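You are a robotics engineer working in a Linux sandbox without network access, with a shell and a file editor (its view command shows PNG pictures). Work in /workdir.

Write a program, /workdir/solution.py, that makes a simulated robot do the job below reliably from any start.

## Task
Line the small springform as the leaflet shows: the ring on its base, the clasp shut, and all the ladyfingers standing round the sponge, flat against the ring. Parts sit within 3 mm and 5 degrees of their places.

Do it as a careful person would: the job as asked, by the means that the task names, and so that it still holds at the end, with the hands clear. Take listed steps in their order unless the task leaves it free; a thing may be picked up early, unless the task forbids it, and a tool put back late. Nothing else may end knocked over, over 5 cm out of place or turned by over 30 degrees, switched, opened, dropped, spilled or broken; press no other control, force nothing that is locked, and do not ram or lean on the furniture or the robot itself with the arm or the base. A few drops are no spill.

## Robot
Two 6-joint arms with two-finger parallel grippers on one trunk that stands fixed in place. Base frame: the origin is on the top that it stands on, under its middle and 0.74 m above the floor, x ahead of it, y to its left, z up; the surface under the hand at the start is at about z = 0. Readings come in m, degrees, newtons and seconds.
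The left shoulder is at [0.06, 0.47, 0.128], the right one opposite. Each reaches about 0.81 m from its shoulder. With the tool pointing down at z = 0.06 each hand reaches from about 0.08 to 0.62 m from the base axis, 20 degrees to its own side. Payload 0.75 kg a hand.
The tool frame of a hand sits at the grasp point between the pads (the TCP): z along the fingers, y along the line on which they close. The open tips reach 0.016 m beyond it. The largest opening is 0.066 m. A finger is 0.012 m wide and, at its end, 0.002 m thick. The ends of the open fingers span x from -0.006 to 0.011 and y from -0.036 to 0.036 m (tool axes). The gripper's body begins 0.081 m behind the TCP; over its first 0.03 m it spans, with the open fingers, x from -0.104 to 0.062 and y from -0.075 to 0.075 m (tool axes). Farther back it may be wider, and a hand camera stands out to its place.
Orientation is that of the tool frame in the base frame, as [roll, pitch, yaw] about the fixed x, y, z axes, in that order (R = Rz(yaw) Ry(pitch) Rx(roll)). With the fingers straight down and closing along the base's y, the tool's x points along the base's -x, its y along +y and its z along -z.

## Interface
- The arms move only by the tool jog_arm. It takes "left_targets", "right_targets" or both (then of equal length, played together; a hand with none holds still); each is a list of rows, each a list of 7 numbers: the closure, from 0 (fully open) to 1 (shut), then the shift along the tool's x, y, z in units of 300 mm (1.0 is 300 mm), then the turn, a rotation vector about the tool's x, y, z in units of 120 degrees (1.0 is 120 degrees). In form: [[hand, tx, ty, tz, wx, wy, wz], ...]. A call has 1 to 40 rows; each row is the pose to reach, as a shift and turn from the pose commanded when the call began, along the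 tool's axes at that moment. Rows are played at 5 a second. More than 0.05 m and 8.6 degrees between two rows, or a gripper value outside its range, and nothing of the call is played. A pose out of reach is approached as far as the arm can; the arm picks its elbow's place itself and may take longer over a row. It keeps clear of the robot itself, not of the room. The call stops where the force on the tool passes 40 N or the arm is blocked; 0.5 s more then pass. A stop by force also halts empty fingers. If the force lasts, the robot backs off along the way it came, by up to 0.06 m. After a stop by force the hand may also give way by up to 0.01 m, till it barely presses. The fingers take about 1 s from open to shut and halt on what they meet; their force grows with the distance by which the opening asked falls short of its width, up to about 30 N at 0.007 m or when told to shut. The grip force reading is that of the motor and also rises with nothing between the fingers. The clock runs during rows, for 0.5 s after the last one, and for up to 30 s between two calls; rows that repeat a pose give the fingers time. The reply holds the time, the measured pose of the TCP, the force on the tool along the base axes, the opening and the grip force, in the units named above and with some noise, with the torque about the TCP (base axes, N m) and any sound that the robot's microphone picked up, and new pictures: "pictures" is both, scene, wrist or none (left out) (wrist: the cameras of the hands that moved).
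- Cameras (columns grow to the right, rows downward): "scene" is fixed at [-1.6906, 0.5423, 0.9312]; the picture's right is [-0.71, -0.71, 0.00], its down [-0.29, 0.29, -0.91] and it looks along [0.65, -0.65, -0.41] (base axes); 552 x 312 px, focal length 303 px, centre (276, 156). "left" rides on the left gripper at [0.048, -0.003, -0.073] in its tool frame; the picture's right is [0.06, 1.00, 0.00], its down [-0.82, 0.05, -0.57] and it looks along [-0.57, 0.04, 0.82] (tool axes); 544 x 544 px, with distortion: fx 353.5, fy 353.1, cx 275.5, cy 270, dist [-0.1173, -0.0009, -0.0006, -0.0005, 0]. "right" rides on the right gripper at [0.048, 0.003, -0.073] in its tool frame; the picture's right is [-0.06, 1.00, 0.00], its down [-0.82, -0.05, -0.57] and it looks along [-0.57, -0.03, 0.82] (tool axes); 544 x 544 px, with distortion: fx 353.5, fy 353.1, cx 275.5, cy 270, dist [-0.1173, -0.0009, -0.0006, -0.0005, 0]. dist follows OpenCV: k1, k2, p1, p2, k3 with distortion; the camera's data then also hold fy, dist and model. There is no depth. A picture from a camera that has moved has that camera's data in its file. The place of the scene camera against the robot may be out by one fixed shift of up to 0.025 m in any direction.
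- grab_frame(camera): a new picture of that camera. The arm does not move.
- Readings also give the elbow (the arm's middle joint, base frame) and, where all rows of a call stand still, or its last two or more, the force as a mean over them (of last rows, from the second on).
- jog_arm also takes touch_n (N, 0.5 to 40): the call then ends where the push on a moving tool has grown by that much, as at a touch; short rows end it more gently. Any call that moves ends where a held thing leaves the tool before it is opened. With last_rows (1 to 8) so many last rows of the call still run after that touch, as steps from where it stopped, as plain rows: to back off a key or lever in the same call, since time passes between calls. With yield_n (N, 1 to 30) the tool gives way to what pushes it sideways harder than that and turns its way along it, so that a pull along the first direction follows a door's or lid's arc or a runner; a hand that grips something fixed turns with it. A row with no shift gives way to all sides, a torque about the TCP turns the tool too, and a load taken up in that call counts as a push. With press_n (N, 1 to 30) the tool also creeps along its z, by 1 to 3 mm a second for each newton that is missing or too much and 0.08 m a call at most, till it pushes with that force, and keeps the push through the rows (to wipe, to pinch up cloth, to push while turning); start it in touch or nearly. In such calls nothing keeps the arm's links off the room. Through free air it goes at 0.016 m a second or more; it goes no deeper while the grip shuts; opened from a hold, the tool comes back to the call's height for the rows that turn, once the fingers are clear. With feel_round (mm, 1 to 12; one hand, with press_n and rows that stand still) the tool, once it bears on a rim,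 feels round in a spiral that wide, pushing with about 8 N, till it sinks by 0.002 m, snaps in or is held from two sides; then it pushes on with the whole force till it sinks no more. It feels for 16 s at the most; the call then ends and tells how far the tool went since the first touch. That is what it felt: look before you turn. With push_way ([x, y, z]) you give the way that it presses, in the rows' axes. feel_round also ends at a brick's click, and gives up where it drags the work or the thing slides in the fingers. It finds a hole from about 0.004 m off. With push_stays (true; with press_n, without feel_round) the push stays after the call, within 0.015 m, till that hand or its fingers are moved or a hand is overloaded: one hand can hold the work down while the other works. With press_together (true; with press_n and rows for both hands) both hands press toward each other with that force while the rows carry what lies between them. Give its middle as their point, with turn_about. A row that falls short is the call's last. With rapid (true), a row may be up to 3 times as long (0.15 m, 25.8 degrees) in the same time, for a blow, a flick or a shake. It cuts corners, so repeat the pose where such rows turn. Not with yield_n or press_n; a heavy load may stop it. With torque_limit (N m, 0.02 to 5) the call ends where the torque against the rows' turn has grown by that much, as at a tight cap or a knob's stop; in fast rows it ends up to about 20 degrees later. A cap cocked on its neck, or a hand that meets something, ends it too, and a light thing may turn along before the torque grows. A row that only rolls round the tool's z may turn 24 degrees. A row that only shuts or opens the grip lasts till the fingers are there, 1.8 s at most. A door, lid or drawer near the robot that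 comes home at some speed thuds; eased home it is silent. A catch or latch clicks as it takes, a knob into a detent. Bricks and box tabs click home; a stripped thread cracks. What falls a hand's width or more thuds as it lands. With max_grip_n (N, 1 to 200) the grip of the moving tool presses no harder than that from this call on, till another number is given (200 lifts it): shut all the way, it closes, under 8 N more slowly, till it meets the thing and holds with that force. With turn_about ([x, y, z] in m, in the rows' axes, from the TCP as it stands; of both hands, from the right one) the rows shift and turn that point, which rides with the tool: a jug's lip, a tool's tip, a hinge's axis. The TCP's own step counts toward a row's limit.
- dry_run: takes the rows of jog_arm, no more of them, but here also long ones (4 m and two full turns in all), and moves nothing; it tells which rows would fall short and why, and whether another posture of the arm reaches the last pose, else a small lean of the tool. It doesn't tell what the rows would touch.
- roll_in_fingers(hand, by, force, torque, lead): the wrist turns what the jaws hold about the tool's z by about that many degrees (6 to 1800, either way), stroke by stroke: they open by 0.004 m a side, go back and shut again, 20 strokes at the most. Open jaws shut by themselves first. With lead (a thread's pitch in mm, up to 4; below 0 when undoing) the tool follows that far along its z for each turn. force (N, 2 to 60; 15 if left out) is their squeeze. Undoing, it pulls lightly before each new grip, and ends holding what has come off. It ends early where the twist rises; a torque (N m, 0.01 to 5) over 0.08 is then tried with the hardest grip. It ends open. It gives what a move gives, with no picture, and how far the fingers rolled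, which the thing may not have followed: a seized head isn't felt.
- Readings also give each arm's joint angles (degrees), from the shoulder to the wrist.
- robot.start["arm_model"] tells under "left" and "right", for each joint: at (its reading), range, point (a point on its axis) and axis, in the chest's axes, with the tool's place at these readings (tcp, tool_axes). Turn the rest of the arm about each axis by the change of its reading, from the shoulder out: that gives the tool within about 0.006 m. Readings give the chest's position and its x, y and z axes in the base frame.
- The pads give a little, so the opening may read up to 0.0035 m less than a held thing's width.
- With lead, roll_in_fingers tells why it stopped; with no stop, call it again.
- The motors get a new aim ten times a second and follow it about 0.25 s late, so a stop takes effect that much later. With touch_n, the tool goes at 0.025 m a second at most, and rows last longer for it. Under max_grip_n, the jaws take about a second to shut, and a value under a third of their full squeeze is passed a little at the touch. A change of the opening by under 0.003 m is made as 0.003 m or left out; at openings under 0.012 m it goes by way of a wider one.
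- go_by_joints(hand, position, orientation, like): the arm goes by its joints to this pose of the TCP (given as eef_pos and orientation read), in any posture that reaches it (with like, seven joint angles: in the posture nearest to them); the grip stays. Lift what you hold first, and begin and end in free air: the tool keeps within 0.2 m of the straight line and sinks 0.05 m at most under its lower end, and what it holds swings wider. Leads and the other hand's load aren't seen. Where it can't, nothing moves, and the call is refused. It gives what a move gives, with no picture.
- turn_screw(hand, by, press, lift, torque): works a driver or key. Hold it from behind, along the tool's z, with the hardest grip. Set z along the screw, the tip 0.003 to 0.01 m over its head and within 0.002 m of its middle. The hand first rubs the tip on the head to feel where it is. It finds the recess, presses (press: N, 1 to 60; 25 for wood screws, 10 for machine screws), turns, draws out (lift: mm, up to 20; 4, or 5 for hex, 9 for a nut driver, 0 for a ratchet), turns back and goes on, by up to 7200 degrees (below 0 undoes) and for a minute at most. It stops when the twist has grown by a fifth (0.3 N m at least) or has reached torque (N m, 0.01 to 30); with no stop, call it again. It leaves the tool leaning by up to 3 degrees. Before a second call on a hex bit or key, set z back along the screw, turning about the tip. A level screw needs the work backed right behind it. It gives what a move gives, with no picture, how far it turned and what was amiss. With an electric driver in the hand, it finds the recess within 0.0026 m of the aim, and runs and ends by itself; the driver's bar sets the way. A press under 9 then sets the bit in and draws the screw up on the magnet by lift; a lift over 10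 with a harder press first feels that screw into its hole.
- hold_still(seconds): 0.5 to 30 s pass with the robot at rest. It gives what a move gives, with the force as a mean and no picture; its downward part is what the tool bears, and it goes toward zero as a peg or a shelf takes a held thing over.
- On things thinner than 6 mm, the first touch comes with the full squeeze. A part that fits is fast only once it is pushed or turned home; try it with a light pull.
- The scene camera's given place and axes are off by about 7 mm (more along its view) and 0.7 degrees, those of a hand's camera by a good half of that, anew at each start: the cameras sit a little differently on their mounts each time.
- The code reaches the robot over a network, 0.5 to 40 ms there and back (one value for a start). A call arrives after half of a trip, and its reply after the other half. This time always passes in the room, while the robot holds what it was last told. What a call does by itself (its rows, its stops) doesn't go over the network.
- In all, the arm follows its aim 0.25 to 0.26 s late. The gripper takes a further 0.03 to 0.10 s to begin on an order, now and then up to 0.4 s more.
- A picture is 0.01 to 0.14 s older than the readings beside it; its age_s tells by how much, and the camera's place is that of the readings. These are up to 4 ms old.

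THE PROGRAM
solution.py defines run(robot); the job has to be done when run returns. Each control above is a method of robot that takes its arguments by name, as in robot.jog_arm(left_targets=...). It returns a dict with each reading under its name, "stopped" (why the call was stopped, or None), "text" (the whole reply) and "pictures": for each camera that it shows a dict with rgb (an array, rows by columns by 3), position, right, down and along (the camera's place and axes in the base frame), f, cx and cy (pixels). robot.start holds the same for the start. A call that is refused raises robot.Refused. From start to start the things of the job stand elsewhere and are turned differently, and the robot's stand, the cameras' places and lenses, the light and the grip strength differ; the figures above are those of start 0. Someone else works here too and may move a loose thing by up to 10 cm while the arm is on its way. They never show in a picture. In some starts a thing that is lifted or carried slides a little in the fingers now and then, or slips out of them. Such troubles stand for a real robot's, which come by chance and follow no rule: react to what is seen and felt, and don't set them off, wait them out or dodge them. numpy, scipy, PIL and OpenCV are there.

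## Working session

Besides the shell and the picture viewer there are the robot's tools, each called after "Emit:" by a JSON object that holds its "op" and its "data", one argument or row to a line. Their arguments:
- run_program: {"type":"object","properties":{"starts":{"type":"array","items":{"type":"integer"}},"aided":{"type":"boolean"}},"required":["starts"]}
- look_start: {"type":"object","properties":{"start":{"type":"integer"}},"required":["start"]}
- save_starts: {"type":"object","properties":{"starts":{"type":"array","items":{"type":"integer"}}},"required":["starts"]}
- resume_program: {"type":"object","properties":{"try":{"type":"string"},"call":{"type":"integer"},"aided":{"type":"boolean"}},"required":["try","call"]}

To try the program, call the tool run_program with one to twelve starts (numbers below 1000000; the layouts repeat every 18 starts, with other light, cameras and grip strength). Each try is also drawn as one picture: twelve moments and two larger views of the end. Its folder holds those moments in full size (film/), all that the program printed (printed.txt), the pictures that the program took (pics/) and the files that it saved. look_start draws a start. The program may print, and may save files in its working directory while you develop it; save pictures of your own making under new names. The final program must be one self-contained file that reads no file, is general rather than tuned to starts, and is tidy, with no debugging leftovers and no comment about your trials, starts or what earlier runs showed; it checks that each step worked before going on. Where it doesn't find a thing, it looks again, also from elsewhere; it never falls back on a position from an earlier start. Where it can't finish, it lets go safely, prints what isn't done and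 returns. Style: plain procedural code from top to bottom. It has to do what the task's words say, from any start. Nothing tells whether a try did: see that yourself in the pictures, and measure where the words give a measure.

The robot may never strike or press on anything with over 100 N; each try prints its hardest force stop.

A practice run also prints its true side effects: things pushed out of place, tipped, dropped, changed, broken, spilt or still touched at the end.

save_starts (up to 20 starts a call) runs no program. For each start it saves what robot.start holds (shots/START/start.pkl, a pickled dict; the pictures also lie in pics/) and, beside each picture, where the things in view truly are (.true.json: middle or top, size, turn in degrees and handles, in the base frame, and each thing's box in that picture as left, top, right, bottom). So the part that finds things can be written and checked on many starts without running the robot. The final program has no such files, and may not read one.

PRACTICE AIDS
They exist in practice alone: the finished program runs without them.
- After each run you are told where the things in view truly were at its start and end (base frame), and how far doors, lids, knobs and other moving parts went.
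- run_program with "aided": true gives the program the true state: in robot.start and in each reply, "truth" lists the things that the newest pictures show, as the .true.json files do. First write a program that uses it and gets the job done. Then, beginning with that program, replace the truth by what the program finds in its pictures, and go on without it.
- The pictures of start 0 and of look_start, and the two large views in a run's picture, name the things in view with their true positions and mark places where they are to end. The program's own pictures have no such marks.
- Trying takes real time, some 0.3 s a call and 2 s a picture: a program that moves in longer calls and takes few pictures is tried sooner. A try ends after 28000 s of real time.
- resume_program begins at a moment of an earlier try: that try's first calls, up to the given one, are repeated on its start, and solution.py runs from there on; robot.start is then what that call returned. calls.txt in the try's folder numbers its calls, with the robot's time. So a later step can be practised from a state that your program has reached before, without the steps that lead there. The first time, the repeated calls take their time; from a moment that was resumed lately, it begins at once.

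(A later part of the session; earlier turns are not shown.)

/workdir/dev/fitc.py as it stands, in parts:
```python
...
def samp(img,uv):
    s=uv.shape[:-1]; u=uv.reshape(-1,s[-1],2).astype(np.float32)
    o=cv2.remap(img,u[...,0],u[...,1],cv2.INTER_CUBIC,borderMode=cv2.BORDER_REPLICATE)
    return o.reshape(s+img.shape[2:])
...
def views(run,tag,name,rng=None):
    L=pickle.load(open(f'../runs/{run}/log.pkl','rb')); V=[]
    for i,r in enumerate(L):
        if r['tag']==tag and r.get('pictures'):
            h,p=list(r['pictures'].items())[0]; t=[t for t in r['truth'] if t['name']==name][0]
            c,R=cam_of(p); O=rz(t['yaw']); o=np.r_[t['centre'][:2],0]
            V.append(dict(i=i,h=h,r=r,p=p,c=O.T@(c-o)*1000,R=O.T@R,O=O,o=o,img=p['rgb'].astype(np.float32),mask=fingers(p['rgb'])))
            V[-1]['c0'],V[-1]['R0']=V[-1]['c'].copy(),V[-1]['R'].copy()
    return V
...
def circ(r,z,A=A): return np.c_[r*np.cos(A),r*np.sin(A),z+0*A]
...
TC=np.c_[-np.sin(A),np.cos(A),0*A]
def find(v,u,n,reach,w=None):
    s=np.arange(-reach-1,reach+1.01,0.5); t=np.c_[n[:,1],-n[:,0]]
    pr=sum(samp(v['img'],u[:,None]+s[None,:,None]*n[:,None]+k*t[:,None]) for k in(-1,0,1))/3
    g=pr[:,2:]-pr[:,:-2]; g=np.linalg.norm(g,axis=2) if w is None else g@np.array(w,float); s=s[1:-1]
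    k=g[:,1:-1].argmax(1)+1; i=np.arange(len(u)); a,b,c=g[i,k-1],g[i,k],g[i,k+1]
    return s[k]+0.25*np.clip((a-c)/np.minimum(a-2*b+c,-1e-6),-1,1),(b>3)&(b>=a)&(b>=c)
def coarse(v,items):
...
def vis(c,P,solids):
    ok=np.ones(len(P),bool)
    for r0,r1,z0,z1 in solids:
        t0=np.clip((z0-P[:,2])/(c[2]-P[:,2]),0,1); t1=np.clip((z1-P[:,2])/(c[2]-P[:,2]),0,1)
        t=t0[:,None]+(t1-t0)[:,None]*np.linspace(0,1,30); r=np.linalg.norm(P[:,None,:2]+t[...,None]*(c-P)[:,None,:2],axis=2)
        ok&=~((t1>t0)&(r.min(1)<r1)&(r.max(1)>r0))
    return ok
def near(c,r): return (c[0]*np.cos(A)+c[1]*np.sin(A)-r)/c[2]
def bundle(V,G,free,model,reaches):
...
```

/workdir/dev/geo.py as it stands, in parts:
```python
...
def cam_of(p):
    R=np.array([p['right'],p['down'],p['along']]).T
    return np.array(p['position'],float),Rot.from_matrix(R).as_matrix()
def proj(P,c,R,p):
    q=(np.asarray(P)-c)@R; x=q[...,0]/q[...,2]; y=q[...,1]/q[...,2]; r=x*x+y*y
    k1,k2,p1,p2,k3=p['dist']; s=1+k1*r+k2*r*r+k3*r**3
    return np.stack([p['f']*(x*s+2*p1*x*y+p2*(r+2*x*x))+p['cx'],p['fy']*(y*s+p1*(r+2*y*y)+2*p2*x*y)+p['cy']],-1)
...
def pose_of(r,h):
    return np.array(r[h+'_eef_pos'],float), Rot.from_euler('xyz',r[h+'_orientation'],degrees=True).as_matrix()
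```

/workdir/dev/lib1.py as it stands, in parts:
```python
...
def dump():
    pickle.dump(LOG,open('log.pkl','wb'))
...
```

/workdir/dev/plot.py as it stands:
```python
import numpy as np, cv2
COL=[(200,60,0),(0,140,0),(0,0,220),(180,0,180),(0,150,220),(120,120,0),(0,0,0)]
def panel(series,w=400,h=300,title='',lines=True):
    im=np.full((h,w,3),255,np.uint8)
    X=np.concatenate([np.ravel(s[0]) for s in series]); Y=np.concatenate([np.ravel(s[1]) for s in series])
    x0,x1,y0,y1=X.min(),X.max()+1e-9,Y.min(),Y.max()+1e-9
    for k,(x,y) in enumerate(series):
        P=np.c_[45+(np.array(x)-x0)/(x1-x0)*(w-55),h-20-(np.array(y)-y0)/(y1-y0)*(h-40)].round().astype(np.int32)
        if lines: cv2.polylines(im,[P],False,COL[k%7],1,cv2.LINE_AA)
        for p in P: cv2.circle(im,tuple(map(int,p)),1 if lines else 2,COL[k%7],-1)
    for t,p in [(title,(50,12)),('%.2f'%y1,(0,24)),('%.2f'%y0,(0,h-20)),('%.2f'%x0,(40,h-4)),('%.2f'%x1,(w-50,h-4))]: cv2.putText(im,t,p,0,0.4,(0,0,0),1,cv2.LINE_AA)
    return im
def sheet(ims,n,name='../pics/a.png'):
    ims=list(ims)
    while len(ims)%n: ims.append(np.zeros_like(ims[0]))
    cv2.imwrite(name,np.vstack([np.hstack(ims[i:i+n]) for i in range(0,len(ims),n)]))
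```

View /workdir/pics/a.png

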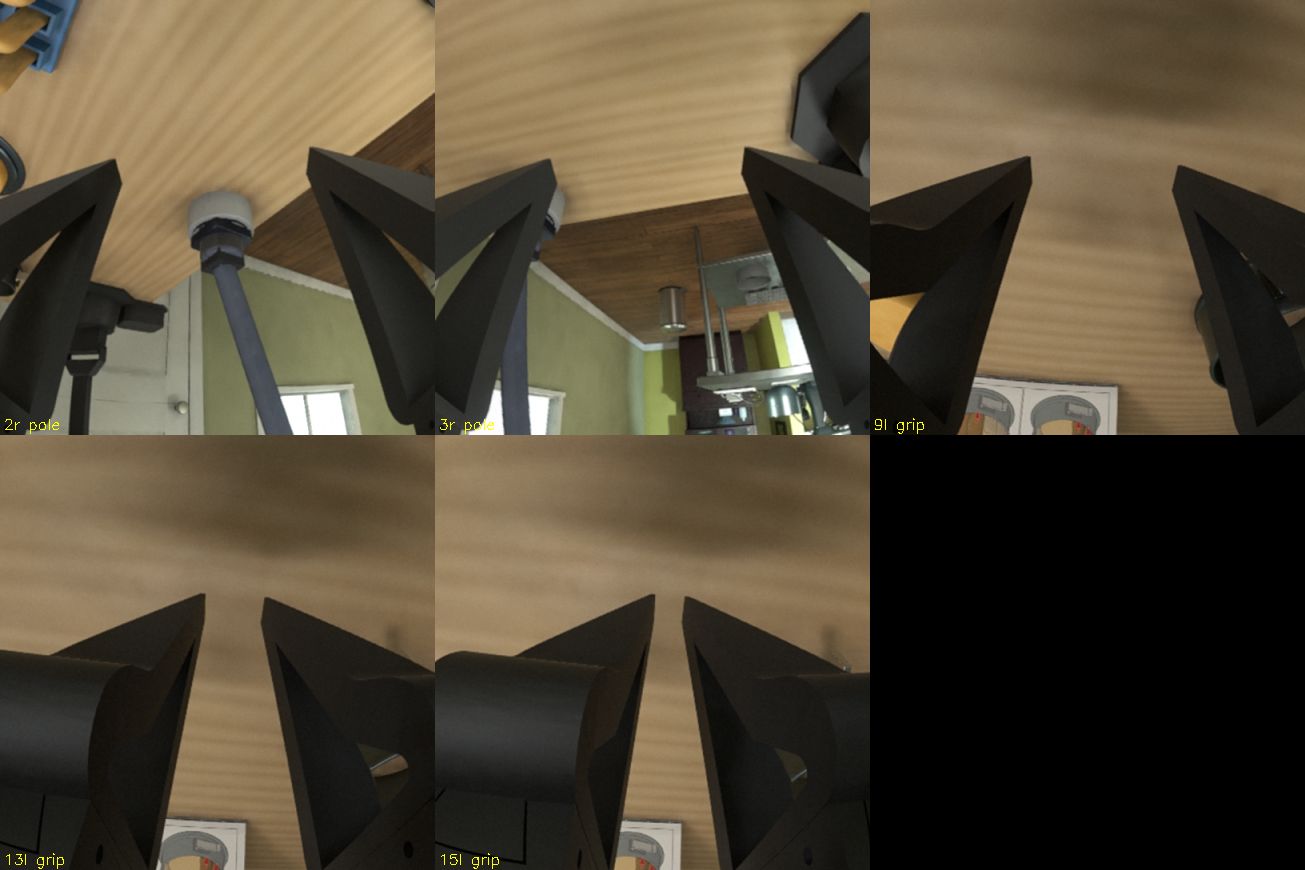

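```bash
cd /workdir/dev; cat > fitf.py <<'E'
from geo import *
from fitc import samp,find
from plot import sheet
V=[]
def add(r,h,key):
    p=r['pictures'][h]; c,R=cam_of(p); pm,Rm=pose_of(r,h)
    V.append(dict(key=key,h=h,p=p,w=r[h+'_width']*1000,c=Rm.T@(c-pm)*1000,R=Rm.T@R,img=p['rgb'].astype(np.float32)))
for s in range(18):
    r=pickle.load(open(f'../shots/{s}/start.pkl','rb'))
    for h in('left','right'): add(r,h,(s,h))
for r in pickle.load(open('../runs/006_start0/log.pkl','rb')):
    if r['tag']=='grip':
        h=list(r['pictures'])[0]
        if r[h+'_width']>.005: add(r,h,(0,h))
for h in('left','right'):
    W=[v for v in V[:36] if v['h']==h]; e=np.array([np.r_[v['c'],Rot.from_matrix(v['R']).as_euler('zyx',degrees=True)] for v in W]); print(h,e.mean(0),e.std(0))
    for v in V:
        if v['h']==h: v['c']=e.mean(0)[:3]; v['R']=Rot.from_euler('zyx',e.mean(0)[3:],degrees=True).as_matrix()
keys=sorted({v['key'] for v in V}); X={k:np.zeros(6) for k in keys}
# near outer ridge (2 pts), tip edge, far inner ridge
G=np.array([3.,1.5,16, 9,14,-14, 3,0,16, -3,0,16, -3,0,16, -12,0,-24]*2).reshape(2,3,2,3)
tt=np.linspace(0.12,0.88,14)[:,None]
def pts(G,w):
    P=G[:,:,0,None]*(1-tt)+G[:,:,1,None]*tt; T=np.broadcast_to((G[:,:,1]-G[:,:,0])[:,:,None],P.shape)*np.array([-1,1,1])[:,None,None]
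    m=np.array([[1,1,1],[1,-1,1]])[:,None,None]
    return ((P+[0,w/2,0])*m).reshape(-1,3),(T*m*np.array([1,-1])[:,None,None,None]).reshape(-1,3)
def cam(v,x): return v['c']+x[:3],Rot.from_rotvec(x[3:],degrees=True).as_matrix()@v['R']
def un(v,x):
    P,T=pts(G,v['w']); c,R=cam(v,x); u=proj(P,c,R,v['p']); t=proj(P+.01*T,c,R,v['p'])-u; t/=np.linalg.norm(t,axis=1)[:,None]; return u,np.c_[-t[:,1],t[:,0]]
for v in V[:36]:
    f=np.log(cv2.GaussianBlur(v['img'][...,0],(0,0),2)+8); best=-1e9
    for d in itertools.product(np.arange(-9,9.1,1.5),repeat=3):
        x=np.r_[d,0,0,0]; u,n=un(v,x); s=np.clip(samp(f,(u+4*n)[None])-samp(f,(u-4*n)[None]),-.5,.5).sum()
        if s>best: best=s; X[v['key']]=x
from scipy.sparse import lil_matrix
for reach in (10,8,5,4,3,2):
    obs=[]
    for v in V:
        u,n=un(v,X[v['key']]); d,ok=find(v,u,n,reach,(.5,.5,0)); obs.append((u+d[:,None]*n,n,ok))
    def res(x,split=False):
        g=G+x[:36].reshape(G.shape); Y=x[36:].reshape(-1,6)
        o=[((proj(pts(g,v['w'])[0],*cam(v,Y[keys.index(v['key'])]),v['p'])-u)*n).sum(1)*ok for v,(u,n,ok) in zip(V,obs)]
        if split: return o
        o=np.concatenate(o); s=max(.5,reach/4); o=np.sign(o)*s*np.sqrt(np.log1p((o/s)**2))
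        return np.r_[o,x[:36]*.3,(Y*[.25,.25,.25,2.5,2.5,2.5]).ravel(),(g[0]-g[1]).ravel()*.5]
    x=np.r_[np.zeros(36),np.concatenate([X[k] for k in keys])]
    sp=lil_matrix((len(res(x)),len(x)),dtype=int); sp[:,:36]=1
    for j,v in enumerate(V): k=36+6*keys.index(v['key']); sp[84*j:84*j+84,k:k+6]=1
    for k in range(36,len(x)): sp[84*len(V)+k,k]=1
    x=least_squares(res,x,jac_sparsity=sp,max_nfev=15,x_scale='jac').x; o=res(x,True)
    G=G+x[:36].reshape(G.shape); X={k:y for k,y in zip(keys,x[36:].reshape(-1,6))}
print(G.reshape(6,6).round(2)); Y=np.array([X[k] for k in keys]); print(Y[::2].mean(0),Y[::2].std(0),Y[1::2].mean(0),Y[1::2].std(0),abs(Y).max(0)); print(Y[:10].round(2)); print(np.array([np.median(abs(a)) for a in o]).round(2))
pickle.dump((G,X),open('fing.pkl','wb'))
ims=[]
for v in (V[0],V[3],V[-4],V[-1]):
    im=cv2.resize(np.clip(v['img'][...,::-1]*1.5,0,255).astype(np.uint8),None,fx=2,fy=2)
    for q in un(v,X[v['key']])[0]: cv2.circle(im,tuple(map(int,np.round(q*2+.5))),1,(0,0,255),-1)
    ims.append(im[330:730,140:940])
sheet(ims,2)
E
time python3 fitf.py
```

```text
left [ 47.8372  -2.5912 -73.8987  85.8131 -35.0351  -2.4045] [0.9072 1.2045 0.1984 0.06   0.0581 0.0652]
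right [ 47.7457   2.7705 -73.5502  94.1756 -35.0277   2.396 ] [0.2183 0.2564 0.1695 0.072  0.0618 0.0694]
[[  8.6   -0.04  19.65  14.49  12.03  -8.94]
 [  4.03   0.06  14.75  -0.14   0.08  14.8 ]
 [ -2.93   0.82   7.29 -17.17   4.9  -31.79]
 [  8.39   0.09  19.69  14.16  12.2   -8.89]
 [  4.04  -0.13  14.65  -0.13  -0.21  14.45]
 [ -2.85   0.52   7.22 -17.17   4.36 -31.87]]
[-0.5187 -1.4678  0.0046 -0.0964 -0.0172 -0.1375] [2.4911 2.4689 4.5627 0.2699 0.1511 0.279 ] [ 0.502   1.0067 -0.0251  0.1036  0.0167  0.1539] [3.0601 2.2293 4.1055 0.171  0.1736 0.1991] [6.1236 5.8739 9.9584 0.662  0.2929 0.6854]
[[ 0.01 -4.06  0.49  0.28  0.24  0.01]
 [-1.47  2.96 -0.81  0.07 -0.26  0.04]
 [-1.96 -1.22  8.05 -0.02  0.03  0.02]
 [ 2.36  3.71 -5.61  0.02  0.01  0.11]
 [-1.85 -2.91 -0.61 -0.3   0.18  0.07]
 [-6.12 -3.47  6.96  0.37 -0.11  0.04]
 [-1.39 -1.86 -1.48  0.12 -0.16 -0.33]
 [ 2.63  1.99  1.4   0.16  0.23  0.14]
 [ 1.11 -2.72  0.72 -0.14 -0.13 -0.4 ]
 [-0.58  5.87  2.76 -0.14  0.26  0.11]]
[0.15 0.11 0.08 0.06 0.09 0.07 0.1  0.13 0.12 0.1  0.15 0.11 0.12 0.12 0.12 0.1  0.   0.1  0.09 0.11 0.11 0.13 0.1  0.13 0.11 0.13 0.12 0.14 0.11 0.16 0.09 0.11 0.12
 0.13 0.1  0.11 0.14 0.11 0.11 0.09 0.2  0.19 0.19 0.12 0.13 0.13]
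real	0m22.363s
user	0m22.121s
sys	0m0.335s
```

View /workdir/pics/a.png

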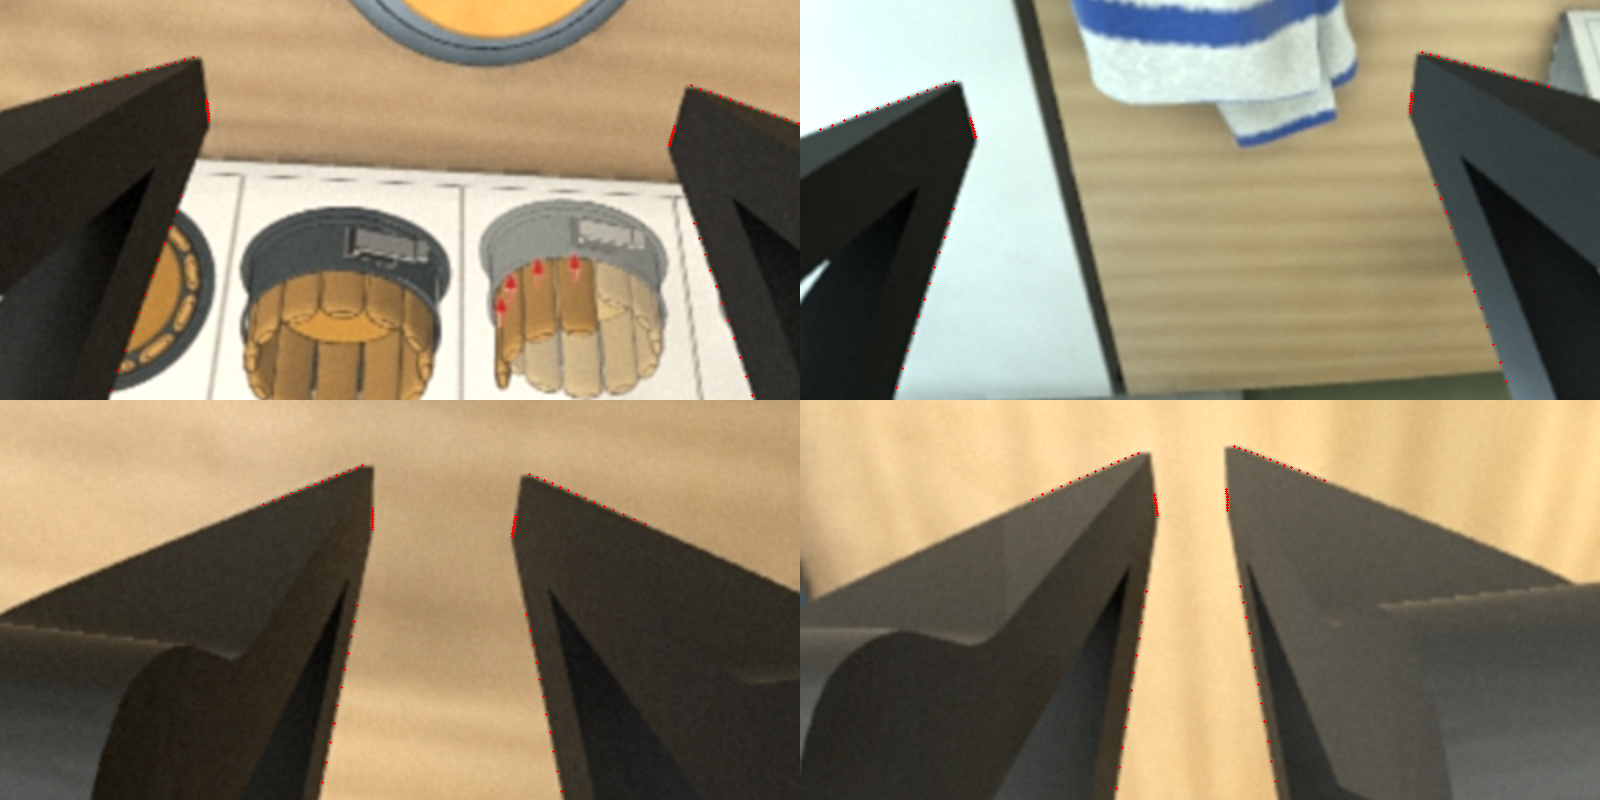

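```bash
cd /workdir/dev; python3 - <<'E'
s=open('fitf.py').read()
s=s.replace("G=np.array([3.,1.5,16, 9,14,-14, 3,0,16, -3,0,16, -3,0,16, -12,0,-24]*2)","G=np.array([6.5,1.2,16, 13,12,-9, 6.5,0,16, -1.5,0,16, -1.5,0,16, -14,3,-24]*2)")
s=s.replace("(g[0]-g[1]).ravel()*.5]","(g[0]-g[1]).ravel()*30,30*np.r_[g[0,:,:,2].ravel()-[16,-9,16,16,16,-24],g[0,1,:,0].mean()-2.5,g[0,1,1]-g[0,2,0],g[0,0,0,0]-g[0,1,0,0],g[0,0,0,1]-g[0,1,0,1]-1.2,g[0,1,0,1]-g[0,1,1,1]]]").replace("x[:36]*.3","x[:36]*.03")
s=s.replace("v['c']=e.mean(0)[:3]; v['R']=Rot.from_euler('zyx',e.mean(0)[3:],degrees=True).as_matrix()","k=1 if h=='right' else -1; v['c']=np.array([47.8,2.8*k,-73.5]); v['R']=Rot.from_euler('zyx',[90+4.18*k,-35.03,2.4*k],degrees=True).as_matrix()").replace("np.arange(-9,9.1,1.5)","np.arange(-12,12.1,1.5)").replace("max_nfev=15","max_nfev=40")
open('fitf.py','w').write(s)
E
python3 fitf.py
cat > fitr.py <<'E'
from fitc import *
def ring(G,c,v=True):
    so=[(G['ri']+.5,G['ro']-1.2,0.5,50)]
    a=circ(G['ro'],G['zo']); b=circ(G['ri'],0); d=circ(G['rt'],G['zt']); e=circ(G['rf'],G['zf'])
    if not v: return [(a,),(b,),(d,),(e,)]
    return [(a,TC,(1,0,-.3),(near(c,64)<-.03)),(b,TC,(-1,0,.3),vis(c,b,so)&(near(c,62)<-.05)),(d,TC,(-1,0,.3),near(c,62)>.05),(e,TC,(1,0,-.3),near(c,64)>.1)]
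V=views('004_start4','ring','small pan ring')+views('004_start0','ring','small pan ring')
G=dict(ro=64.3,zo=51,ri=62,rt=61.5,zt=51,rf=64.3,zf=1)
for v in V: coarse(v,[(P[ok],T[ok],w) for P,T,w,ok in ring(G,v['c']) if ok.any() and un(v,P[ok],T[ok])[2].any()])
bundle(V,G,['zo','ri','rt','zt','rf','zf'],ring,[12,8,5,3,2,2])
pickle.dump(V,open('ringV.pkl','wb'))
def plane(v,o,a,b,w,h,k):
    g=np.stack(np.meshgrid(np.arange(w*k)/k,np.arange(h*k)[::-1]/k),-1); im=samp(v['img'],proj(np.array(o)+g@np.array([a,b]),v['c'],v['R'],v['p']))
    im=np.clip(255*(np.clip(im,0,255)/255)**.7,0,255).astype(np.uint8)[...,::-1].copy()
    for x in range(0,w,10):
        for y in range(0,h,10): cv2.circle(im,(x*k,(h-y)*k-1),1,(0,255,0),-1)
    return im
sheet([plane(V[j],(-30,-130,z),(1,0,0),(0,1,0),60,80,6) for j,z in ((5,37),(7,37),(15,37))]+[plane(V[j],(12,-130,-10),(0,1,0),(0,0,1),80,80,6)[:,:360] for j in (3,)],4)
E
python3 fitr.py
```

```text
left [ 47.8372  -2.5912 -73.8987  85.8131 -35.0351  -2.4045] [0.9072 1.2045 0.1984 0.06   0.0581 0.0652]
right [ 47.7457   2.7705 -73.5502  94.1756 -35.0277   2.396 ] [0.2183 0.2564 0.1695 0.072  0.0618 0.0694]
[[  7.56   1.19  16.    12.25  13.09  -9.  ]
 [  7.55  -0.02  15.99  -2.54  -0.03  16.  ]
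 [ -2.54  -0.03  16.   -16.87   3.92 -24.  ]
 [  7.56   1.19  16.    12.25  13.09  -9.  ]
 [  7.55  -0.01  15.99  -2.54  -0.04  16.  ]
 [ -2.53  -0.02  16.   -16.88   3.91 -24.  ]]
[-3.0978 -1.2772  2.0339 -0.1494 -0.0334 -0.1196] [3.3125 2.1835 4.5111 0.2226 0.1289 0.2227] [-1.7454  0.7276  1.2463 -0.0139 -0.0191  0.2132] [3.09   2.2412 4.1156 0.1533 0.1416 0.1999] [11.5404  5.671   9.0755  0.7049  0.3101  0.6363]
[[-2.07 -4.15  1.42  0.13  0.14  0.05]
 [-3.71  2.62  0.45 -0.08 -0.31  0.1 ]
 [-4.13 -1.21  8.89 -0.15  0.02  0.1 ]
 [ 0.07  3.51 -4.37 -0.07 -0.01  0.2 ]
 [-3.98 -2.84  0.27 -0.38  0.15  0.17]
 [-8.46 -3.76  8.17  0.23 -0.05  0.1 ]
 [-3.56 -1.82 -0.59  0.03 -0.17 -0.25]
 [ 0.43  1.66  2.69  0.03  0.15  0.17]
 [-1.05 -2.55  1.66 -0.17 -0.16 -0.28]
 [-2.73  5.67  4.11 -0.22  0.14  0.19]]
[0.11 0.11 0.09 0.08 0.11 0.08 0.1  0.13 0.11 0.11 0.11 0.1  0.13 0.11 0.11 0.12 0.12 0.1  0.1  0.11 0.09 0.12 0.1  0.11 0.1  0.15 0.12 0.13 0.11 0.12 0.11 0.1  0.12
 0.12 0.13 0.09 0.1  0.09 0.11 0.08 0.15 0.23 0.16 0.15 0.2  0.19]
{'ro': 64.3, 'zo': 53.11, 'ri': 62.18, 'rt': 62.9, 'zt': 50.27, 'rf': 65.6, 'zf': -2.57}
10 dpos [-0.9  0.3  6.9] drot [ 2.62 -2.66  0.65] 176:0.02/0.25 122:-0.52/0.95 - -
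11 dpos [ -8.3 -12.4  -3.8] drot [ 5.61 -4.36 -1.05] 151:0.13/0.53 139:-0.11/0.26 - -
12 dpos [ -2.  -22.2  -1.1] drot [ 1.07 -4.46  4.8 ] 58:-0.07/0.29 89:0.04/0.20 63:-0.03/0.14 51:0.11/0.17
13 dpos [-5.5 -9.9 -1.4] drot [-0.47 -5.4  -2.79] 61:0.49/0.67 59:-0.23/0.18 30:0.07/0.18 54:-0.06/0.23
14 dpos [-10.7  -4.7   0.7] drot [ 3.13 -5.1   0.85] 149:0.21/0.48 156:-0.13/0.23 - -
15 dpos [ 4.6 -2.9  4.2] drot [ 2.85 -1.5   1.53] 140:0.01/0.78 145:-0.00/0.30 - -
16 dpos [ -1.5 -13.8   1.3] drot [ 4.72 -4.    2.19] 153:0.07/0.60 152:-0.08/0.19 - -
17 dpos [-2.1 -4.6 -5.7] drot [ 3.96 -2.99 -3.77] 140:-0.09/0.08 118:0.33/0.55 - -
18 dpos [-3.9 -6.5 -3.7] drot [ 3.71 -2.47 -6.2 ] 140:-0.06/0.10 113:0.36/0.50 - -
19 dpos [-1.7 -0.2 -6.8] drot [ 3.57 -4.01 -4.02] 125:-0.06/0.11 121:0.35/0.64 14:-0.05/0.12 -
10 dpos [-26.4  15.7  -0.8] drot [-4.72 -5.54 -4.38] 160:-0.03/0.38 63:0.05/0.91 - -
11 dpos [-5.3 -9.9  0.5] drot [-0.3  -1.58  2.8 ] 140:0.01/0.62 93:-0.06/0.30 - -
12 dpos [-6.5 -3.2  1.1] drot [-1.75 -0.28  0.01] 65:-0.14/0.25 85:0.14/0.19 52:-0.07/0.19 56:0.10/0.23
13 dpos [-5.5 -8.6 -1.9] drot [-1.07  0.23  1.81] 67:0.13/0.30 57:-0.10/0.25 28:0.00/0.20 63:-0.01/0.19
14 dpos [-9.9 -7.2  1.5] drot [-0.19 -1.14  1.76] 152:0.13/0.64 117:-0.23/0.40 - -
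15 dpos [-12.8  -3.2   3.7] drot [ 0.45 -1.43  5.2 ] 141:0.12/0.68 132:-0.15/0.32 - -
16 dpos [-4.3 -1.5 -2.9] drot [-1.13  0.34  0.21] 156:-0.04/0.15 95:0.17/0.43 - -
17 dpos [ 9.2 -3.5  0.4] drot [-1.41 -0.15  5.3 ] 128:-0.02/0.16 96:0.18/0.46 - -
18 dpos [6.4 5.3 0.4] drot [-1.39 -0.47  3.51] 150:-0.04/0.14 99:0.24/0.41 - -
19 dpos [ -3.3 -15.6   1.6] drot [-0.29 -0.9   3.97] 126:-0.06/0.56 101:0.01/0.23 28:0.08/0.54 -
```

View /workdir/pics/a.png

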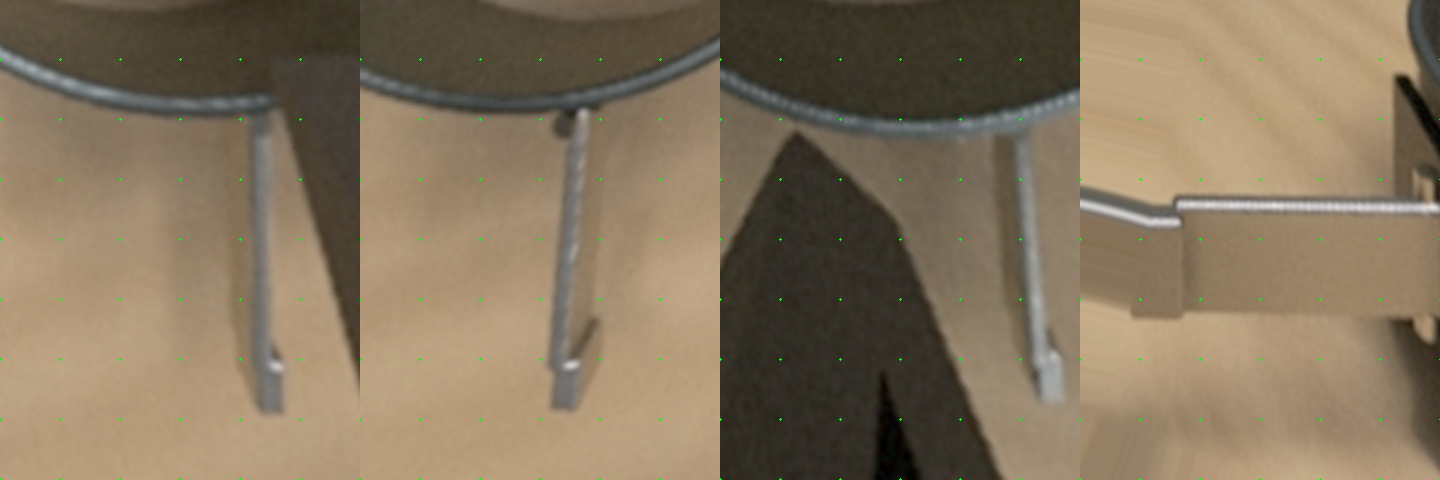

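```bash
cd /workdir/dev; cat > fitk.py <<'E'
from fitc import *
def boxvis(c,P,boxes):
    ok=np.ones(len(P),bool); d=c-P
    for m,hs in boxes:
        a=(m-hs-P)/d; b=(m+hs-P)/d; ok&=~(np.maximum(np.minimum(a,b).max(1),0)<np.maximum(a,b).min(1))
    return ok
SO=[np.array([x,y,0.]) for y in(-28,28) for x in np.arange(-90,91,36)]
LB=[(s+[0,0,52],np.array([6,15,41])) for s in SO]; SB=[(s+[0,0,21],np.array([11,20,8.5])) for s in SO]
def line(a,b,n):
    a=np.array(a,float);b=np.array(b,float); t=((np.arange(n)+.5)/n)[:,None]; return a+(b-a)*t,np.tile((b-a)/np.linalg.norm(b-a),(n,1))
def rack(G,c,v=True):
    out=[]; C=[(110,-55),(110,55),(-110,55),(-110,-55)]
    for i in range(4):
        a,b=C[i],C[(i+1)%4]; nr=np.array([b[1]-a[1],a[0]-b[0]]); z=0 if nr@(c[:2]-a)>0 else G['zp']
        P,T=line((*a,z),(*b,z),[30,60][i%2]); out.append((P,T,(1,0,-1),boxvis(c,P,LB+SB) if v else 0))
    return out
def plane(v,o,a,b,w,h,k):
    g=np.stack(np.meshgrid(np.arange(w*k)/k,np.arange(h*k)[::-1]/k),-1); im=samp(v['img'],proj(np.array(o)+g@np.array([a,b]),v['c'],v['R'],v['p']))
    im=np.clip(255*(np.clip(im,0,255)/255)**.7,0,255).astype(np.uint8)[...,::-1].copy()
    for x in range(0,w,10):
        for y in range(0,h,10): cv2.circle(im,(x*k,(h-y)*k-1),1,(0,0,255),-1)
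    return im
if __name__=='__main__':
    V=views('004_start4','rack','biscuit rack')+views('004_start0','rack','biscuit rack')
    G=dict(zp=12)
    for v in V: coarse(v,[(P[ok],T[ok],w) for P,T,w,ok in rack(G,v['c']) if ok.any() and un(v,P[ok],T[ok])[2].any()])
    bundle(V,G,['zp'],rack,[16,12,8,5,3,3,2,2])
    pickle.dump(V,open('rackV.pkl','wb'))
    sheet([plane(V[11],(-30,-60,30),(1,0,0),(0,1,0),60,100,6),plane(V[3],(90,-58,0),(0,1,0),(0,0,1),60,100,6),plane(V[3],(90,-2,0),(0,1,0),(0,0,1),60,100,6),plane(V[12],(-32,-28,0),(1,0,0),(0,0,1),60,100,6)],4)
E
python3 fitk.py
```

```text
{'zp': 11.89}
20 dpos [ 3.9  2.9 -1.1] drot [-0.92  0.63  2.62] 9:-0.15/0.14 36:0.06/0.09 9:-0.17/0.19 60:0.05/0.14
21 dpos [-0.   2.4 -1.7] drot [-0.95 -0.13  3.  ] 9:-0.16/0.15 19:0.08/0.09 6:-0.31/0.25 40:0.03/0.11
22 dpos [-2.5 27.  -3.9] drot [-1.34 -3.46  3.15] - 3:0.07/0.11 2:-1.02/1.68 50:0.01/0.20
23 dpos [2.6 6.6 0.6] drot [-2.55  0.48  3.74] - 4:0.03/0.29 2:0.00/0.11 50:0.01/0.12
24 dpos [-3.3 -0.  -0.8] drot [-1.46 -0.26  3.75] - 34:0.01/0.08 4:-0.01/0.15 6:-0.01/0.11
25 dpos [ 2.5 -2.2  0.5] drot [-1.57  1.43  2.85] - 19:-0.01/0.15 4:-0.05/0.06 26:-0.01/0.14
26 dpos [ 2.2 -5.3 -1.2] drot [-2.14  0.23  2.83] 9:-0.09/0.21 60:0.02/0.09 10:-0.10/0.24 19:0.08/0.17
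27 dpos [-0.   1.3 -0.5] drot [-1.57  0.43  3.01] - 21:0.02/0.20 5:-0.02/0.10 33:0.01/0.11
28 dpos [ 2.1  0.4 -3.4] drot [-1.59 -0.92  3.02] 2:-0.01/0.27 19:0.03/0.14 3:-0.06/0.18 40:0.00/0.12
29 dpos [ 2.6  2.5 -1.8] drot [-1.39  0.17  2.88] 8:-0.12/0.07 23:0.03/0.09 10:-0.03/0.19 54:-0.00/0.13
20 dpos [ 4.4 -3.   4.6] drot [1.84 1.43 0.3 ] 10:-0.04/0.05 30:0.03/0.20 9:-0.03/0.09 60:0.03/0.18
21 dpos [ 2.9 -0.9  4. ] drot [ 1.74  1.11 -0.4 ] 10:-0.18/0.15 21:0.15/0.15 10:-0.14/0.18 39:0.05/0.09
22 dpos [-3.2 -1.5 -0.6] drot [ 0.23  0.36 -1.27] 5:0.02/0.15 6:0.03/0.02 5:-0.02/0.10 60:-0.02/0.18
23 dpos [1.1 2.  8.3] drot [ 1.77  1.97 -0.39] 10:-0.02/0.17 3:-0.05/0.17 2:-0.00/0.17 44:0.03/0.53
24 dpos [6.3 2.  4.1] drot [2.43 2.65 0.39] - 1:0.01/0.00 4:-0.02/0.01 1:0.00/0.00
25 dpos [-0.8 -1.7  1.1] drot [ 1.72  2.43 -0.5 ] - 23:0.01/0.08 6:0.00/0.15 25:0.04/0.25
26 dpos [ 0.1 -6.8 -0.9] drot [ 1.16  2.93 -0.59] 8:-0.10/0.10 50:0.02/0.10 9:-0.08/0.28 21:0.06/0.11
27 dpos [-0.6  0.1  2.1] drot [ 1.81  1.58 -0.38] 7:0.02/0.16 19:-0.01/0.10 5:0.05/0.13 42:-0.01/0.08
28 dpos [-1.  -5.4  2.8] drot [ 1.13  0.4  -0.38] 5:0.05/0.04 21:0.00/0.17 - 32:0.00/0.15
29 dpos [ 3.3 -1.1  3.5] drot [ 1.5   1.54 -0.33] 10:0.01/0.12 19:0.03/0.19 9:-0.01/0.15 60:-0.00/0.10
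```

View /workdir/pics/a.png

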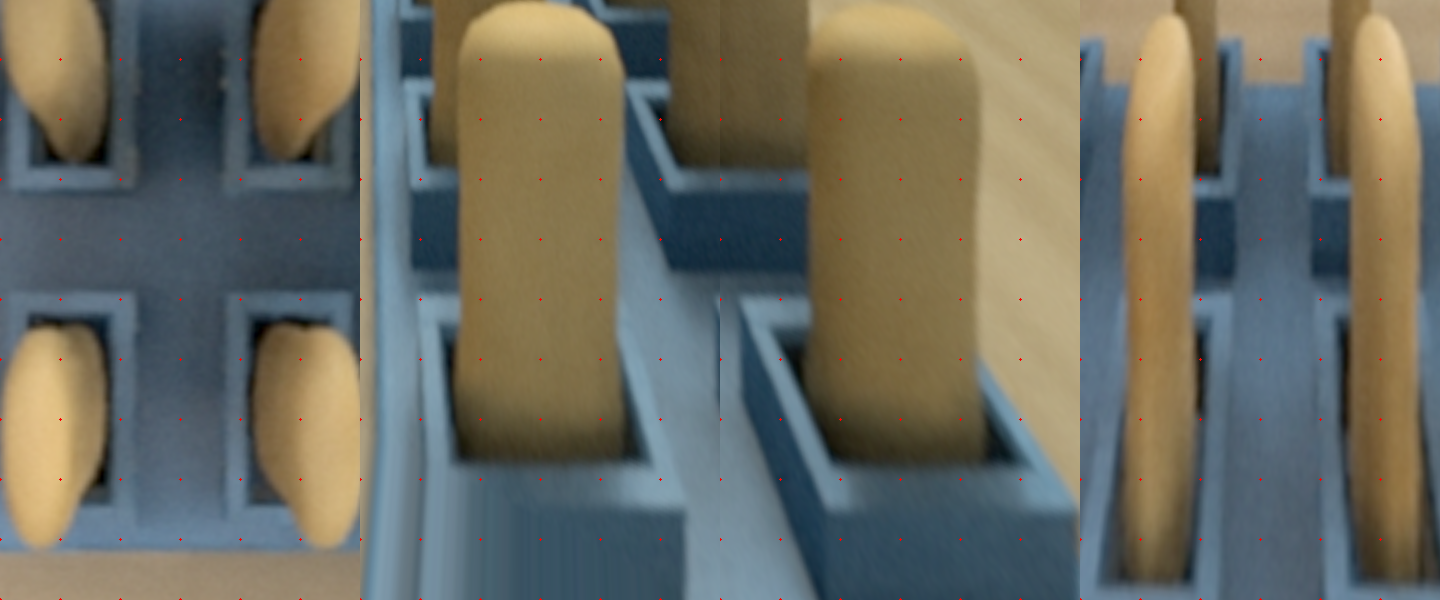

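```bash
cd /workdir/dev; cat > fitl.py <<'E'
from fitk import *
V=[v for v in pickle.load(open('rackV.pkl','rb')) if v['i'] not in(24,)]; V=[v for j,v in enumerate(V) if j!=2]
def mesh(G):
    ph=np.radians(np.linspace(0,90,10))[:,None]; t=np.radians(np.arange(0,360,7.5)+3.75)[None]
    sp=lambda x:np.sign(x)*abs(x)**(2/G['p'])
    top=np.stack(np.broadcast_arrays((G['a0']+(G['a']-G['a0'])*np.cos(ph))*sp(np.cos(t)),(G['b0']+(G['b']-G['b0'])*np.cos(ph))*sp(np.sin(t)),G['c']-G['h']*(1-np.sin(ph))),-1).reshape(-1,3)
    return np.vstack([top,top*[1,1,-1]])[:,[1,0,2]]
cache={}
def model(G,c,v=True):
    out=rack(G,c,v); M=mesh(G); PP=[];TT=[];OK=[]
    for k,s in enumerate(SO):
        W=M+s+[0,0,52]
        if v:
            d=W-c; q=d[:,:2]/-d[:,2:]; i=cv2.convexHull((q*1000).astype(np.float32),returnPoints=False)[:,0]; i=np.r_[i,i[0]]
            l=np.r_[0,np.cumsum(np.linalg.norm(np.diff(q[i],axis=0),axis=1))]; f=np.interp((np.arange(60)+.5)/60*l[-1],l,np.arange(len(i))); j=f.astype(int)
            cache[k,tuple(c)]=(i[j],i[j+1],(f-j)[:,None])
        a,b,f=cache[k,tuple(c)]; P=W[a]*(1-f)+W[b]*f; PP.append(P)
        if v:
            T=W[b]-W[a]; TT.append(T/np.linalg.norm(T,axis=1)[:,None]); B=c+(P-c)*((12-c[2])/(P[:,2]-c[2]))[:,None]
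            OK.append((P[:,2]>70)&boxvis(c,B,LB[:k]+LB[k+1:])&(abs(B[:,0])<108)&(abs(B[:,1])<53))
    return out+[(np.vstack(PP),np.vstack(TT) if v else 0,(1,0,-1),np.concatenate(OK) if v else 0)]
G=dict(zp=12,a=14,b=5,a0=7,b0=2,c=40,h=8,p=2.5)
bundle(V,G,['a','b','a0','b0','c','h','p'],model,[5,4,3,2,2])
E
python3 fitl.py | cut -c1-150
cat > fitr2.py <<'E'
from fitc import *
def tube(c,r,z,rho):
    P=circ(r,z); m=np.cross(TC,c-P); m/=np.linalg.norm(m,axis=1)[:,None]; return P+rho*m
def ring(G,c,v=True):
    so=[(62.5,63,0.5,50)]
    a=tube(c,G['rc'],50.8,G['rho']); b=circ(G['ri'],G['z0']); d=tube(c,G['rc'],50.8,-G['rho']); e=tube(c,G['rf'],G['zf'],G['rho'])
    if not v: return [(a,),(b,),(d,),(e,)]
    return [(a,TC,(1,0,-1),(near(c,64)<-.03)),(b,TC,(-1,0,.3),vis(c,b,so)&(near(c,62)<-.05)),(d,TC,(-1,0,1),near(c,62)>.05),(e,TC,(1,0,-1),near(c,64)>.1)]
V=pickle.load(open('ringV.pkl','rb'))
G=dict(rc=63.2,rho=1.2,ri=62,z0=0,rf=63.2,zf=1)
bundle(V,G,['rho','ri','z0','rf','zf'],ring,[6,5,4,3,2,2])
E
python3 fitr2.py
```

```text
{'zp': 12.0, 'a': 14.83, 'b': 6.98, 'a0': 7.29, 'b0': -0.37, 'c': 46.84, 'h': 50.04, 'p': 3.65}
20 dpos [-19.9  11.2  -4.1] drot [-2.36 -3.3   2.6 ] 9:0.15/0.44 31:-0.03/0.17 10:0.10/0.27 60:-0.01/0.13 9:-0.20/0.33
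21 dpos [-0.1  2.4 -1.6] drot [-0.95 -0.15  3.  ] 9:-0.16/0.11 19:0.10/0.13 6:-0.36/0.14 40:0.03/0.10 -
23 dpos [ 8.2 13.2  4.2] drot [-3.37  1.91  3.77] - 3:-0.15/0.03 2:0.00/0.24 49:0.02/0.10 2:0.02/0.34
25 dpos [-4.5 -6.5  0.7] drot [-0.97 -0.01  2.72] - 17:-0.03/0.41 4:0.10/0.11 23:-0.03/0.27 2:-0.13/0.17
26 dpos [ 2.7 -4.4 -1.2] drot [-2.31  0.32  2.83] 9:-0.05/0.30 60:0.01/0.10 10:-0.08/0.17 18:0.06/0.21 1:-0.14/0.00
27 dpos [-5.8  7.  -1.9] drot [-2.55 -0.89  2.93] - 20:0.03/0.30 4:-0.11/0.04 32:0.02/0.17 15:-0.05/0.43
28 dpos [ 2.1  0.2 -3.3] drot [-1.58 -0.92  3.01] 2:-0.03/0.35 19:-0.02/0.11 3:-0.04/0.24 40:0.00/0.13 2:-1.28/2.07
29 dpos [ 8.  15.8 -1.5] drot [-3.79  1.27  2.96] 9:-0.06/0.06 22:0.31/1.42 8:-0.14/0.11 54:0.02/0.10 15:0.08/0.78
20 dpos [  9.5 -12.1   4.6] drot [3.21 2.26 0.2 ] 8:-0.16/0.06 31:0.06/0.30 9:-0.02/0.08 60:0.03/0.19 40:0.04/0.71
21 dpos [ 3.7 -5.3  4. ] drot [ 2.6   1.3  -0.52] 10:-0.24/0.19 21:0.17/0.43 10:-0.06/0.08 38:0.04/0.11 8:0.20/0.57
22 dpos [-3.4 -1.2 -0.6] drot [ 0.16  0.33 -1.31] 5:0.05/0.07 6:0.02/0.03 5:-0.02/0.02 60:-0.00/0.15 -
23 dpos [0.4 1.9 8. ] drot [ 1.82  1.8  -0.44] 10:-0.01/0.19 3:0.00/0.39 2:-0.00/0.13 44:0.02/0.60 -
25 dpos [-1.1  1.5  1.2] drot [ 1.19  2.37 -0.54] - 25:0.04/0.15 5:-0.13/0.16 26:0.08/0.35 6:-0.02/0.20
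26 dpos [  2.1 -14.6  -1.9] drot [ 2.66  3.38 -0.52] 7:-0.28/0.15 50:0.02/0.13 6:-0.17/0.19 21:0.20/0.74 24:-0.07/1.30
27 dpos [4.1 1.5 3.5] drot [ 1.52  2.63 -0.4 ] 7:-0.00/0.09 21:0.01/0.12 5:-0.03/0.05 43:0.01/0.15 1:-1.70/0.00
28 dpos [-6.3 -7.8  1.8] drot [ 1.47 -0.75 -0.33] 5:-0.01/0.08 20:0.00/0.15 - 32:-0.01/0.17 17:0.09/0.47
29 dpos [ 3.1 -7.3  3.7] drot [ 2.6   1.5  -0.32] 10:-0.06/0.07 20:0.10/0.48 10:-0.00/0.15 60:-0.01/0.11 23:0.10/0.74
{'rc': 63.2, 'rho': 1.55, 'ri': 61.5, 'z0': 0.09, 'rf': 62.09, 'zf': -0.67}
10 dpos [-3.2 -7.9 -4.9] drot [ 4.51 -3.34 -2.69] 172:0.03/0.15 139:-0.04/0.18 - -
11 dpos [-2.3 -6.2 -5.2] drot [ 4.44 -3.17 -3.11] 158:-0.00/0.19 138:-0.01/0.21 - -
12 dpos [  3.1 -23.4  -2.6] drot [ 1.04 -4.01  5.55] 75:0.02/0.17 89:-0.06/0.16 63:0.01/0.17 29:-0.13/0.75
13 dpos [ 0.5 -9.2 -0.3] drot [-0.8  -4.59 -2.22] 64:0.00/0.18 61:-0.01/0.15 54:-0.02/0.27 44:0.08/0.46
14 dpos [-3.1 -5.7 -0.6] drot [ 3.33 -3.59  0.19] 152:0.04/0.17 156:-0.07/0.19 - -
15 dpos [-3.5 -2.7  2.4] drot [ 2.7  -3.22  1.79] 148:-0.00/0.17 144:0.01/0.20 - -
16 dpos [-6.3 -9.4 -0.4] drot [ 3.83 -4.98  2.  ] 162:0.02/0.17 153:-0.03/0.19 - -
17 dpos [-2.8 -4.9 -5.8] drot [ 3.93 -3.1  -3.87] 140:0.05/0.22 119:-0.05/0.20 - -
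18 dpos [-4.  -7.  -3.8] drot [ 3.7  -2.57 -6.17] 140:0.00/0.20 116:-0.03/0.18 - -
19 dpos [-0.6  0.1 -4.5] drot [ 3.52 -3.56 -4.16] 125:-0.02/0.12 121:0.01/0.19 10:-0.06/0.23 -
10 dpos [-23.5  27.2  -6.5] drot [-6.73 -5.26 -4.58] 157:-0.11/0.72 61:0.31/0.94 - -
11 dpos [ 0.2 -4.  -0.9] drot [-1.53 -0.42  2.81] 148:-0.02/0.24 94:0.06/0.24 - -
12 dpos [-1.4 -3.5 -0.2] drot [-1.83  0.2   0.31] 66:-0.06/0.17 84:0.01/0.15 56:-0.01/0.20 41:0.10/0.75
13 dpos [ 0.5 -7.6 -0.5] drot [-1.5   1.03  2.38] 65:-0.03/0.14 59:0.09/0.32 39:0.00/0.36 53:0.04/0.83
14 dpos [-5.  -0.5 -2.1] drot [-1.66 -0.24  0.97] 159:-0.03/0.26 115:0.10/0.28 - -
15 dpos [-9.3  4.7 -2.1] drot [-1.29 -0.19  7.22] 154:-0.01/0.24 130:0.03/0.21 - -
16 dpos [-4.8 -0.7 -2.8] drot [-1.43  0.16  0.15] 158:0.02/0.27 98:0.00/0.18 - -
17 dpos [ 8.1 -4.   0.1] drot [-1.41 -0.4   5.19] 128:0.02/0.21 94:-0.01/0.24 - -
18 dpos [6.5 4.7 0.2] drot [-1.36 -0.52  3.52] 150:0.02/0.22 98:-0.02/0.21 - -
19 dpos [ 0.6 -7.1 -0.4] drot [-1.63 -0.34  3.64] 131:-0.00/0.19 99:-0.01/0.18 20:-0.09/0.22 -
```

```bash
cd /workdir/dev; sed -i 's/if v else 0,(1,0,-1),np.concatenate(OK)/if v else 0,(-1,0,1),np.concatenate(OK)/' fitl.py; cat >> fitl.py <<'E'
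pickle.dump(V,open('rackV2.pkl','wb'))
ims=[]
for j,x,y in ((2,80,0),(11,200,40),(15,200,40)):
    v=V[j]; im=cv2.resize(np.clip(v['img'][...,::-1]*1.2,0,255).astype(np.uint8),None,fx=3,fy=3,interpolation=cv2.INTER_CUBIC)
    for q in proj(model(G,v['c'])[-1][0],v['c'],v['R'],v['p']):
        if abs(q).max()<1000: cv2.circle(im,tuple(map(int,np.round(q*3+1))),1,(0,0,255),-1)
    ims.append(im[3*y:3*y+500,3*x:3*x+560])
sheet(ims,3)
E
python3 fitl.py | cut -c1-150
```

```text
{'zp': 12.0, 'a': 13.86, 'b': 5.01, 'a0': 7.59, 'b0': 3.08, 'c': 42.22, 'h': 9.97, 'p': 2.3}
20 dpos [ 2.7  2.3 -1.2] drot [-0.83  0.43  2.67] 10:-0.12/0.14 36:0.14/0.14 10:-0.07/0.13 60:0.07/0.13 211:0.02/0.30
21 dpos [ 2.4  1.8 -1.4] drot [-0.81  0.41  3.06] 9:-0.21/0.23 19:0.18/0.11 6:-0.27/0.22 39:0.10/0.18 134:0.00/0.27
23 dpos [ 0.7  4.2 -0.4] drot [-2.27  0.01  3.73] 1:1.10/0.00 4:-0.01/0.12 2:0.06/0.07 50:0.03/0.14 17:-0.03/0.42
25 dpos [-0.2  0.4  1. ] drot [-2.04  0.84  2.82] - 19:-0.03/0.14 4:-0.09/0.06 27:-0.02/0.20 112:0.01/0.29
26 dpos [ 0.7 -3.7 -0.8] drot [-2.48 -0.11  2.82] 9:-0.14/0.15 60:0.04/0.11 10:-0.18/0.10 18:0.19/0.19 128:0.07/0.26
27 dpos [ 1.3  1.8 -0.1] drot [-1.63  0.73  3.01] - 22:-0.02/0.22 5:-0.06/0.11 33:0.03/0.15 120:0.05/0.30
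28 dpos [ 5.7 -1.  -2.4] drot [-1.25 -0.14  3.  ] 2:-0.48/0.21 20:0.02/0.15 3:-0.24/0.01 40:0.03/0.18 97:0.07/0.29
29 dpos [ 4.1  1.4 -1.3] drot [-1.17  0.49  2.86] 9:-0.16/0.08 23:0.14/0.14 10:-0.17/0.18 54:0.04/0.13 149:0.08/0.31
20 dpos [ 4.4 -2.1  4.4] drot [1.71 1.43 0.32] 10:0.05/0.07 31:0.10/0.19 9:0.06/0.07 60:0.06/0.19 217:-0.04/0.20
21 dpos [ 4.4 -1.1  4.2] drot [ 1.79  1.44 -0.42] 10:-0.23/0.13 21:0.15/0.15 10:-0.16/0.15 38:0.07/0.11 128:-0.00/0.17
22 dpos [-3.1 -1.8 -0.5] drot [ 0.29  0.39 -1.24] 5:0.07/0.11 6:0.14/0.05 5:0.04/0.07 60:-0.00/0.17 13:-1.53/0.50
23 dpos [0.7 2.  8.4] drot [ 1.77  1.88 -0.42] 10:-0.01/0.22 3:0.00/0.20 2:0.00/0.13 44:0.02/0.61 -
25 dpos [-0.9 -1.3  1.4] drot [ 1.64  2.42 -0.5 ] - 23:-0.06/0.09 6:-0.05/0.12 25:-0.05/0.21 114:-0.03/0.18
26 dpos [-1.3 -6.3 -0.5] drot [ 1.07  2.6  -0.57] 8:-0.14/0.08 50:0.05/0.10 9:-0.14/0.23 22:0.18/0.11 155:-0.08/0.26
27 dpos [1.4 0.3 2.7] drot [ 1.76  2.01 -0.35] 7:-0.00/0.18 20:-0.03/0.10 5:-0.05/0.18 42:0.01/0.18 119:-0.02/0.26
28 dpos [ 5. -5.  4.] drot [ 1.08  1.7  -0.46] 5:0.03/0.07 23:-0.00/0.11 - 32:0.01/0.14 111:-0.06/0.22
29 dpos [ 4.4 -1.3  3.8] drot [ 1.52  1.75 -0.33] 10:-0.02/0.09 19:0.07/0.18 10:-0.06/0.17 60:0.00/0.11 133:-0.00/0.19
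```

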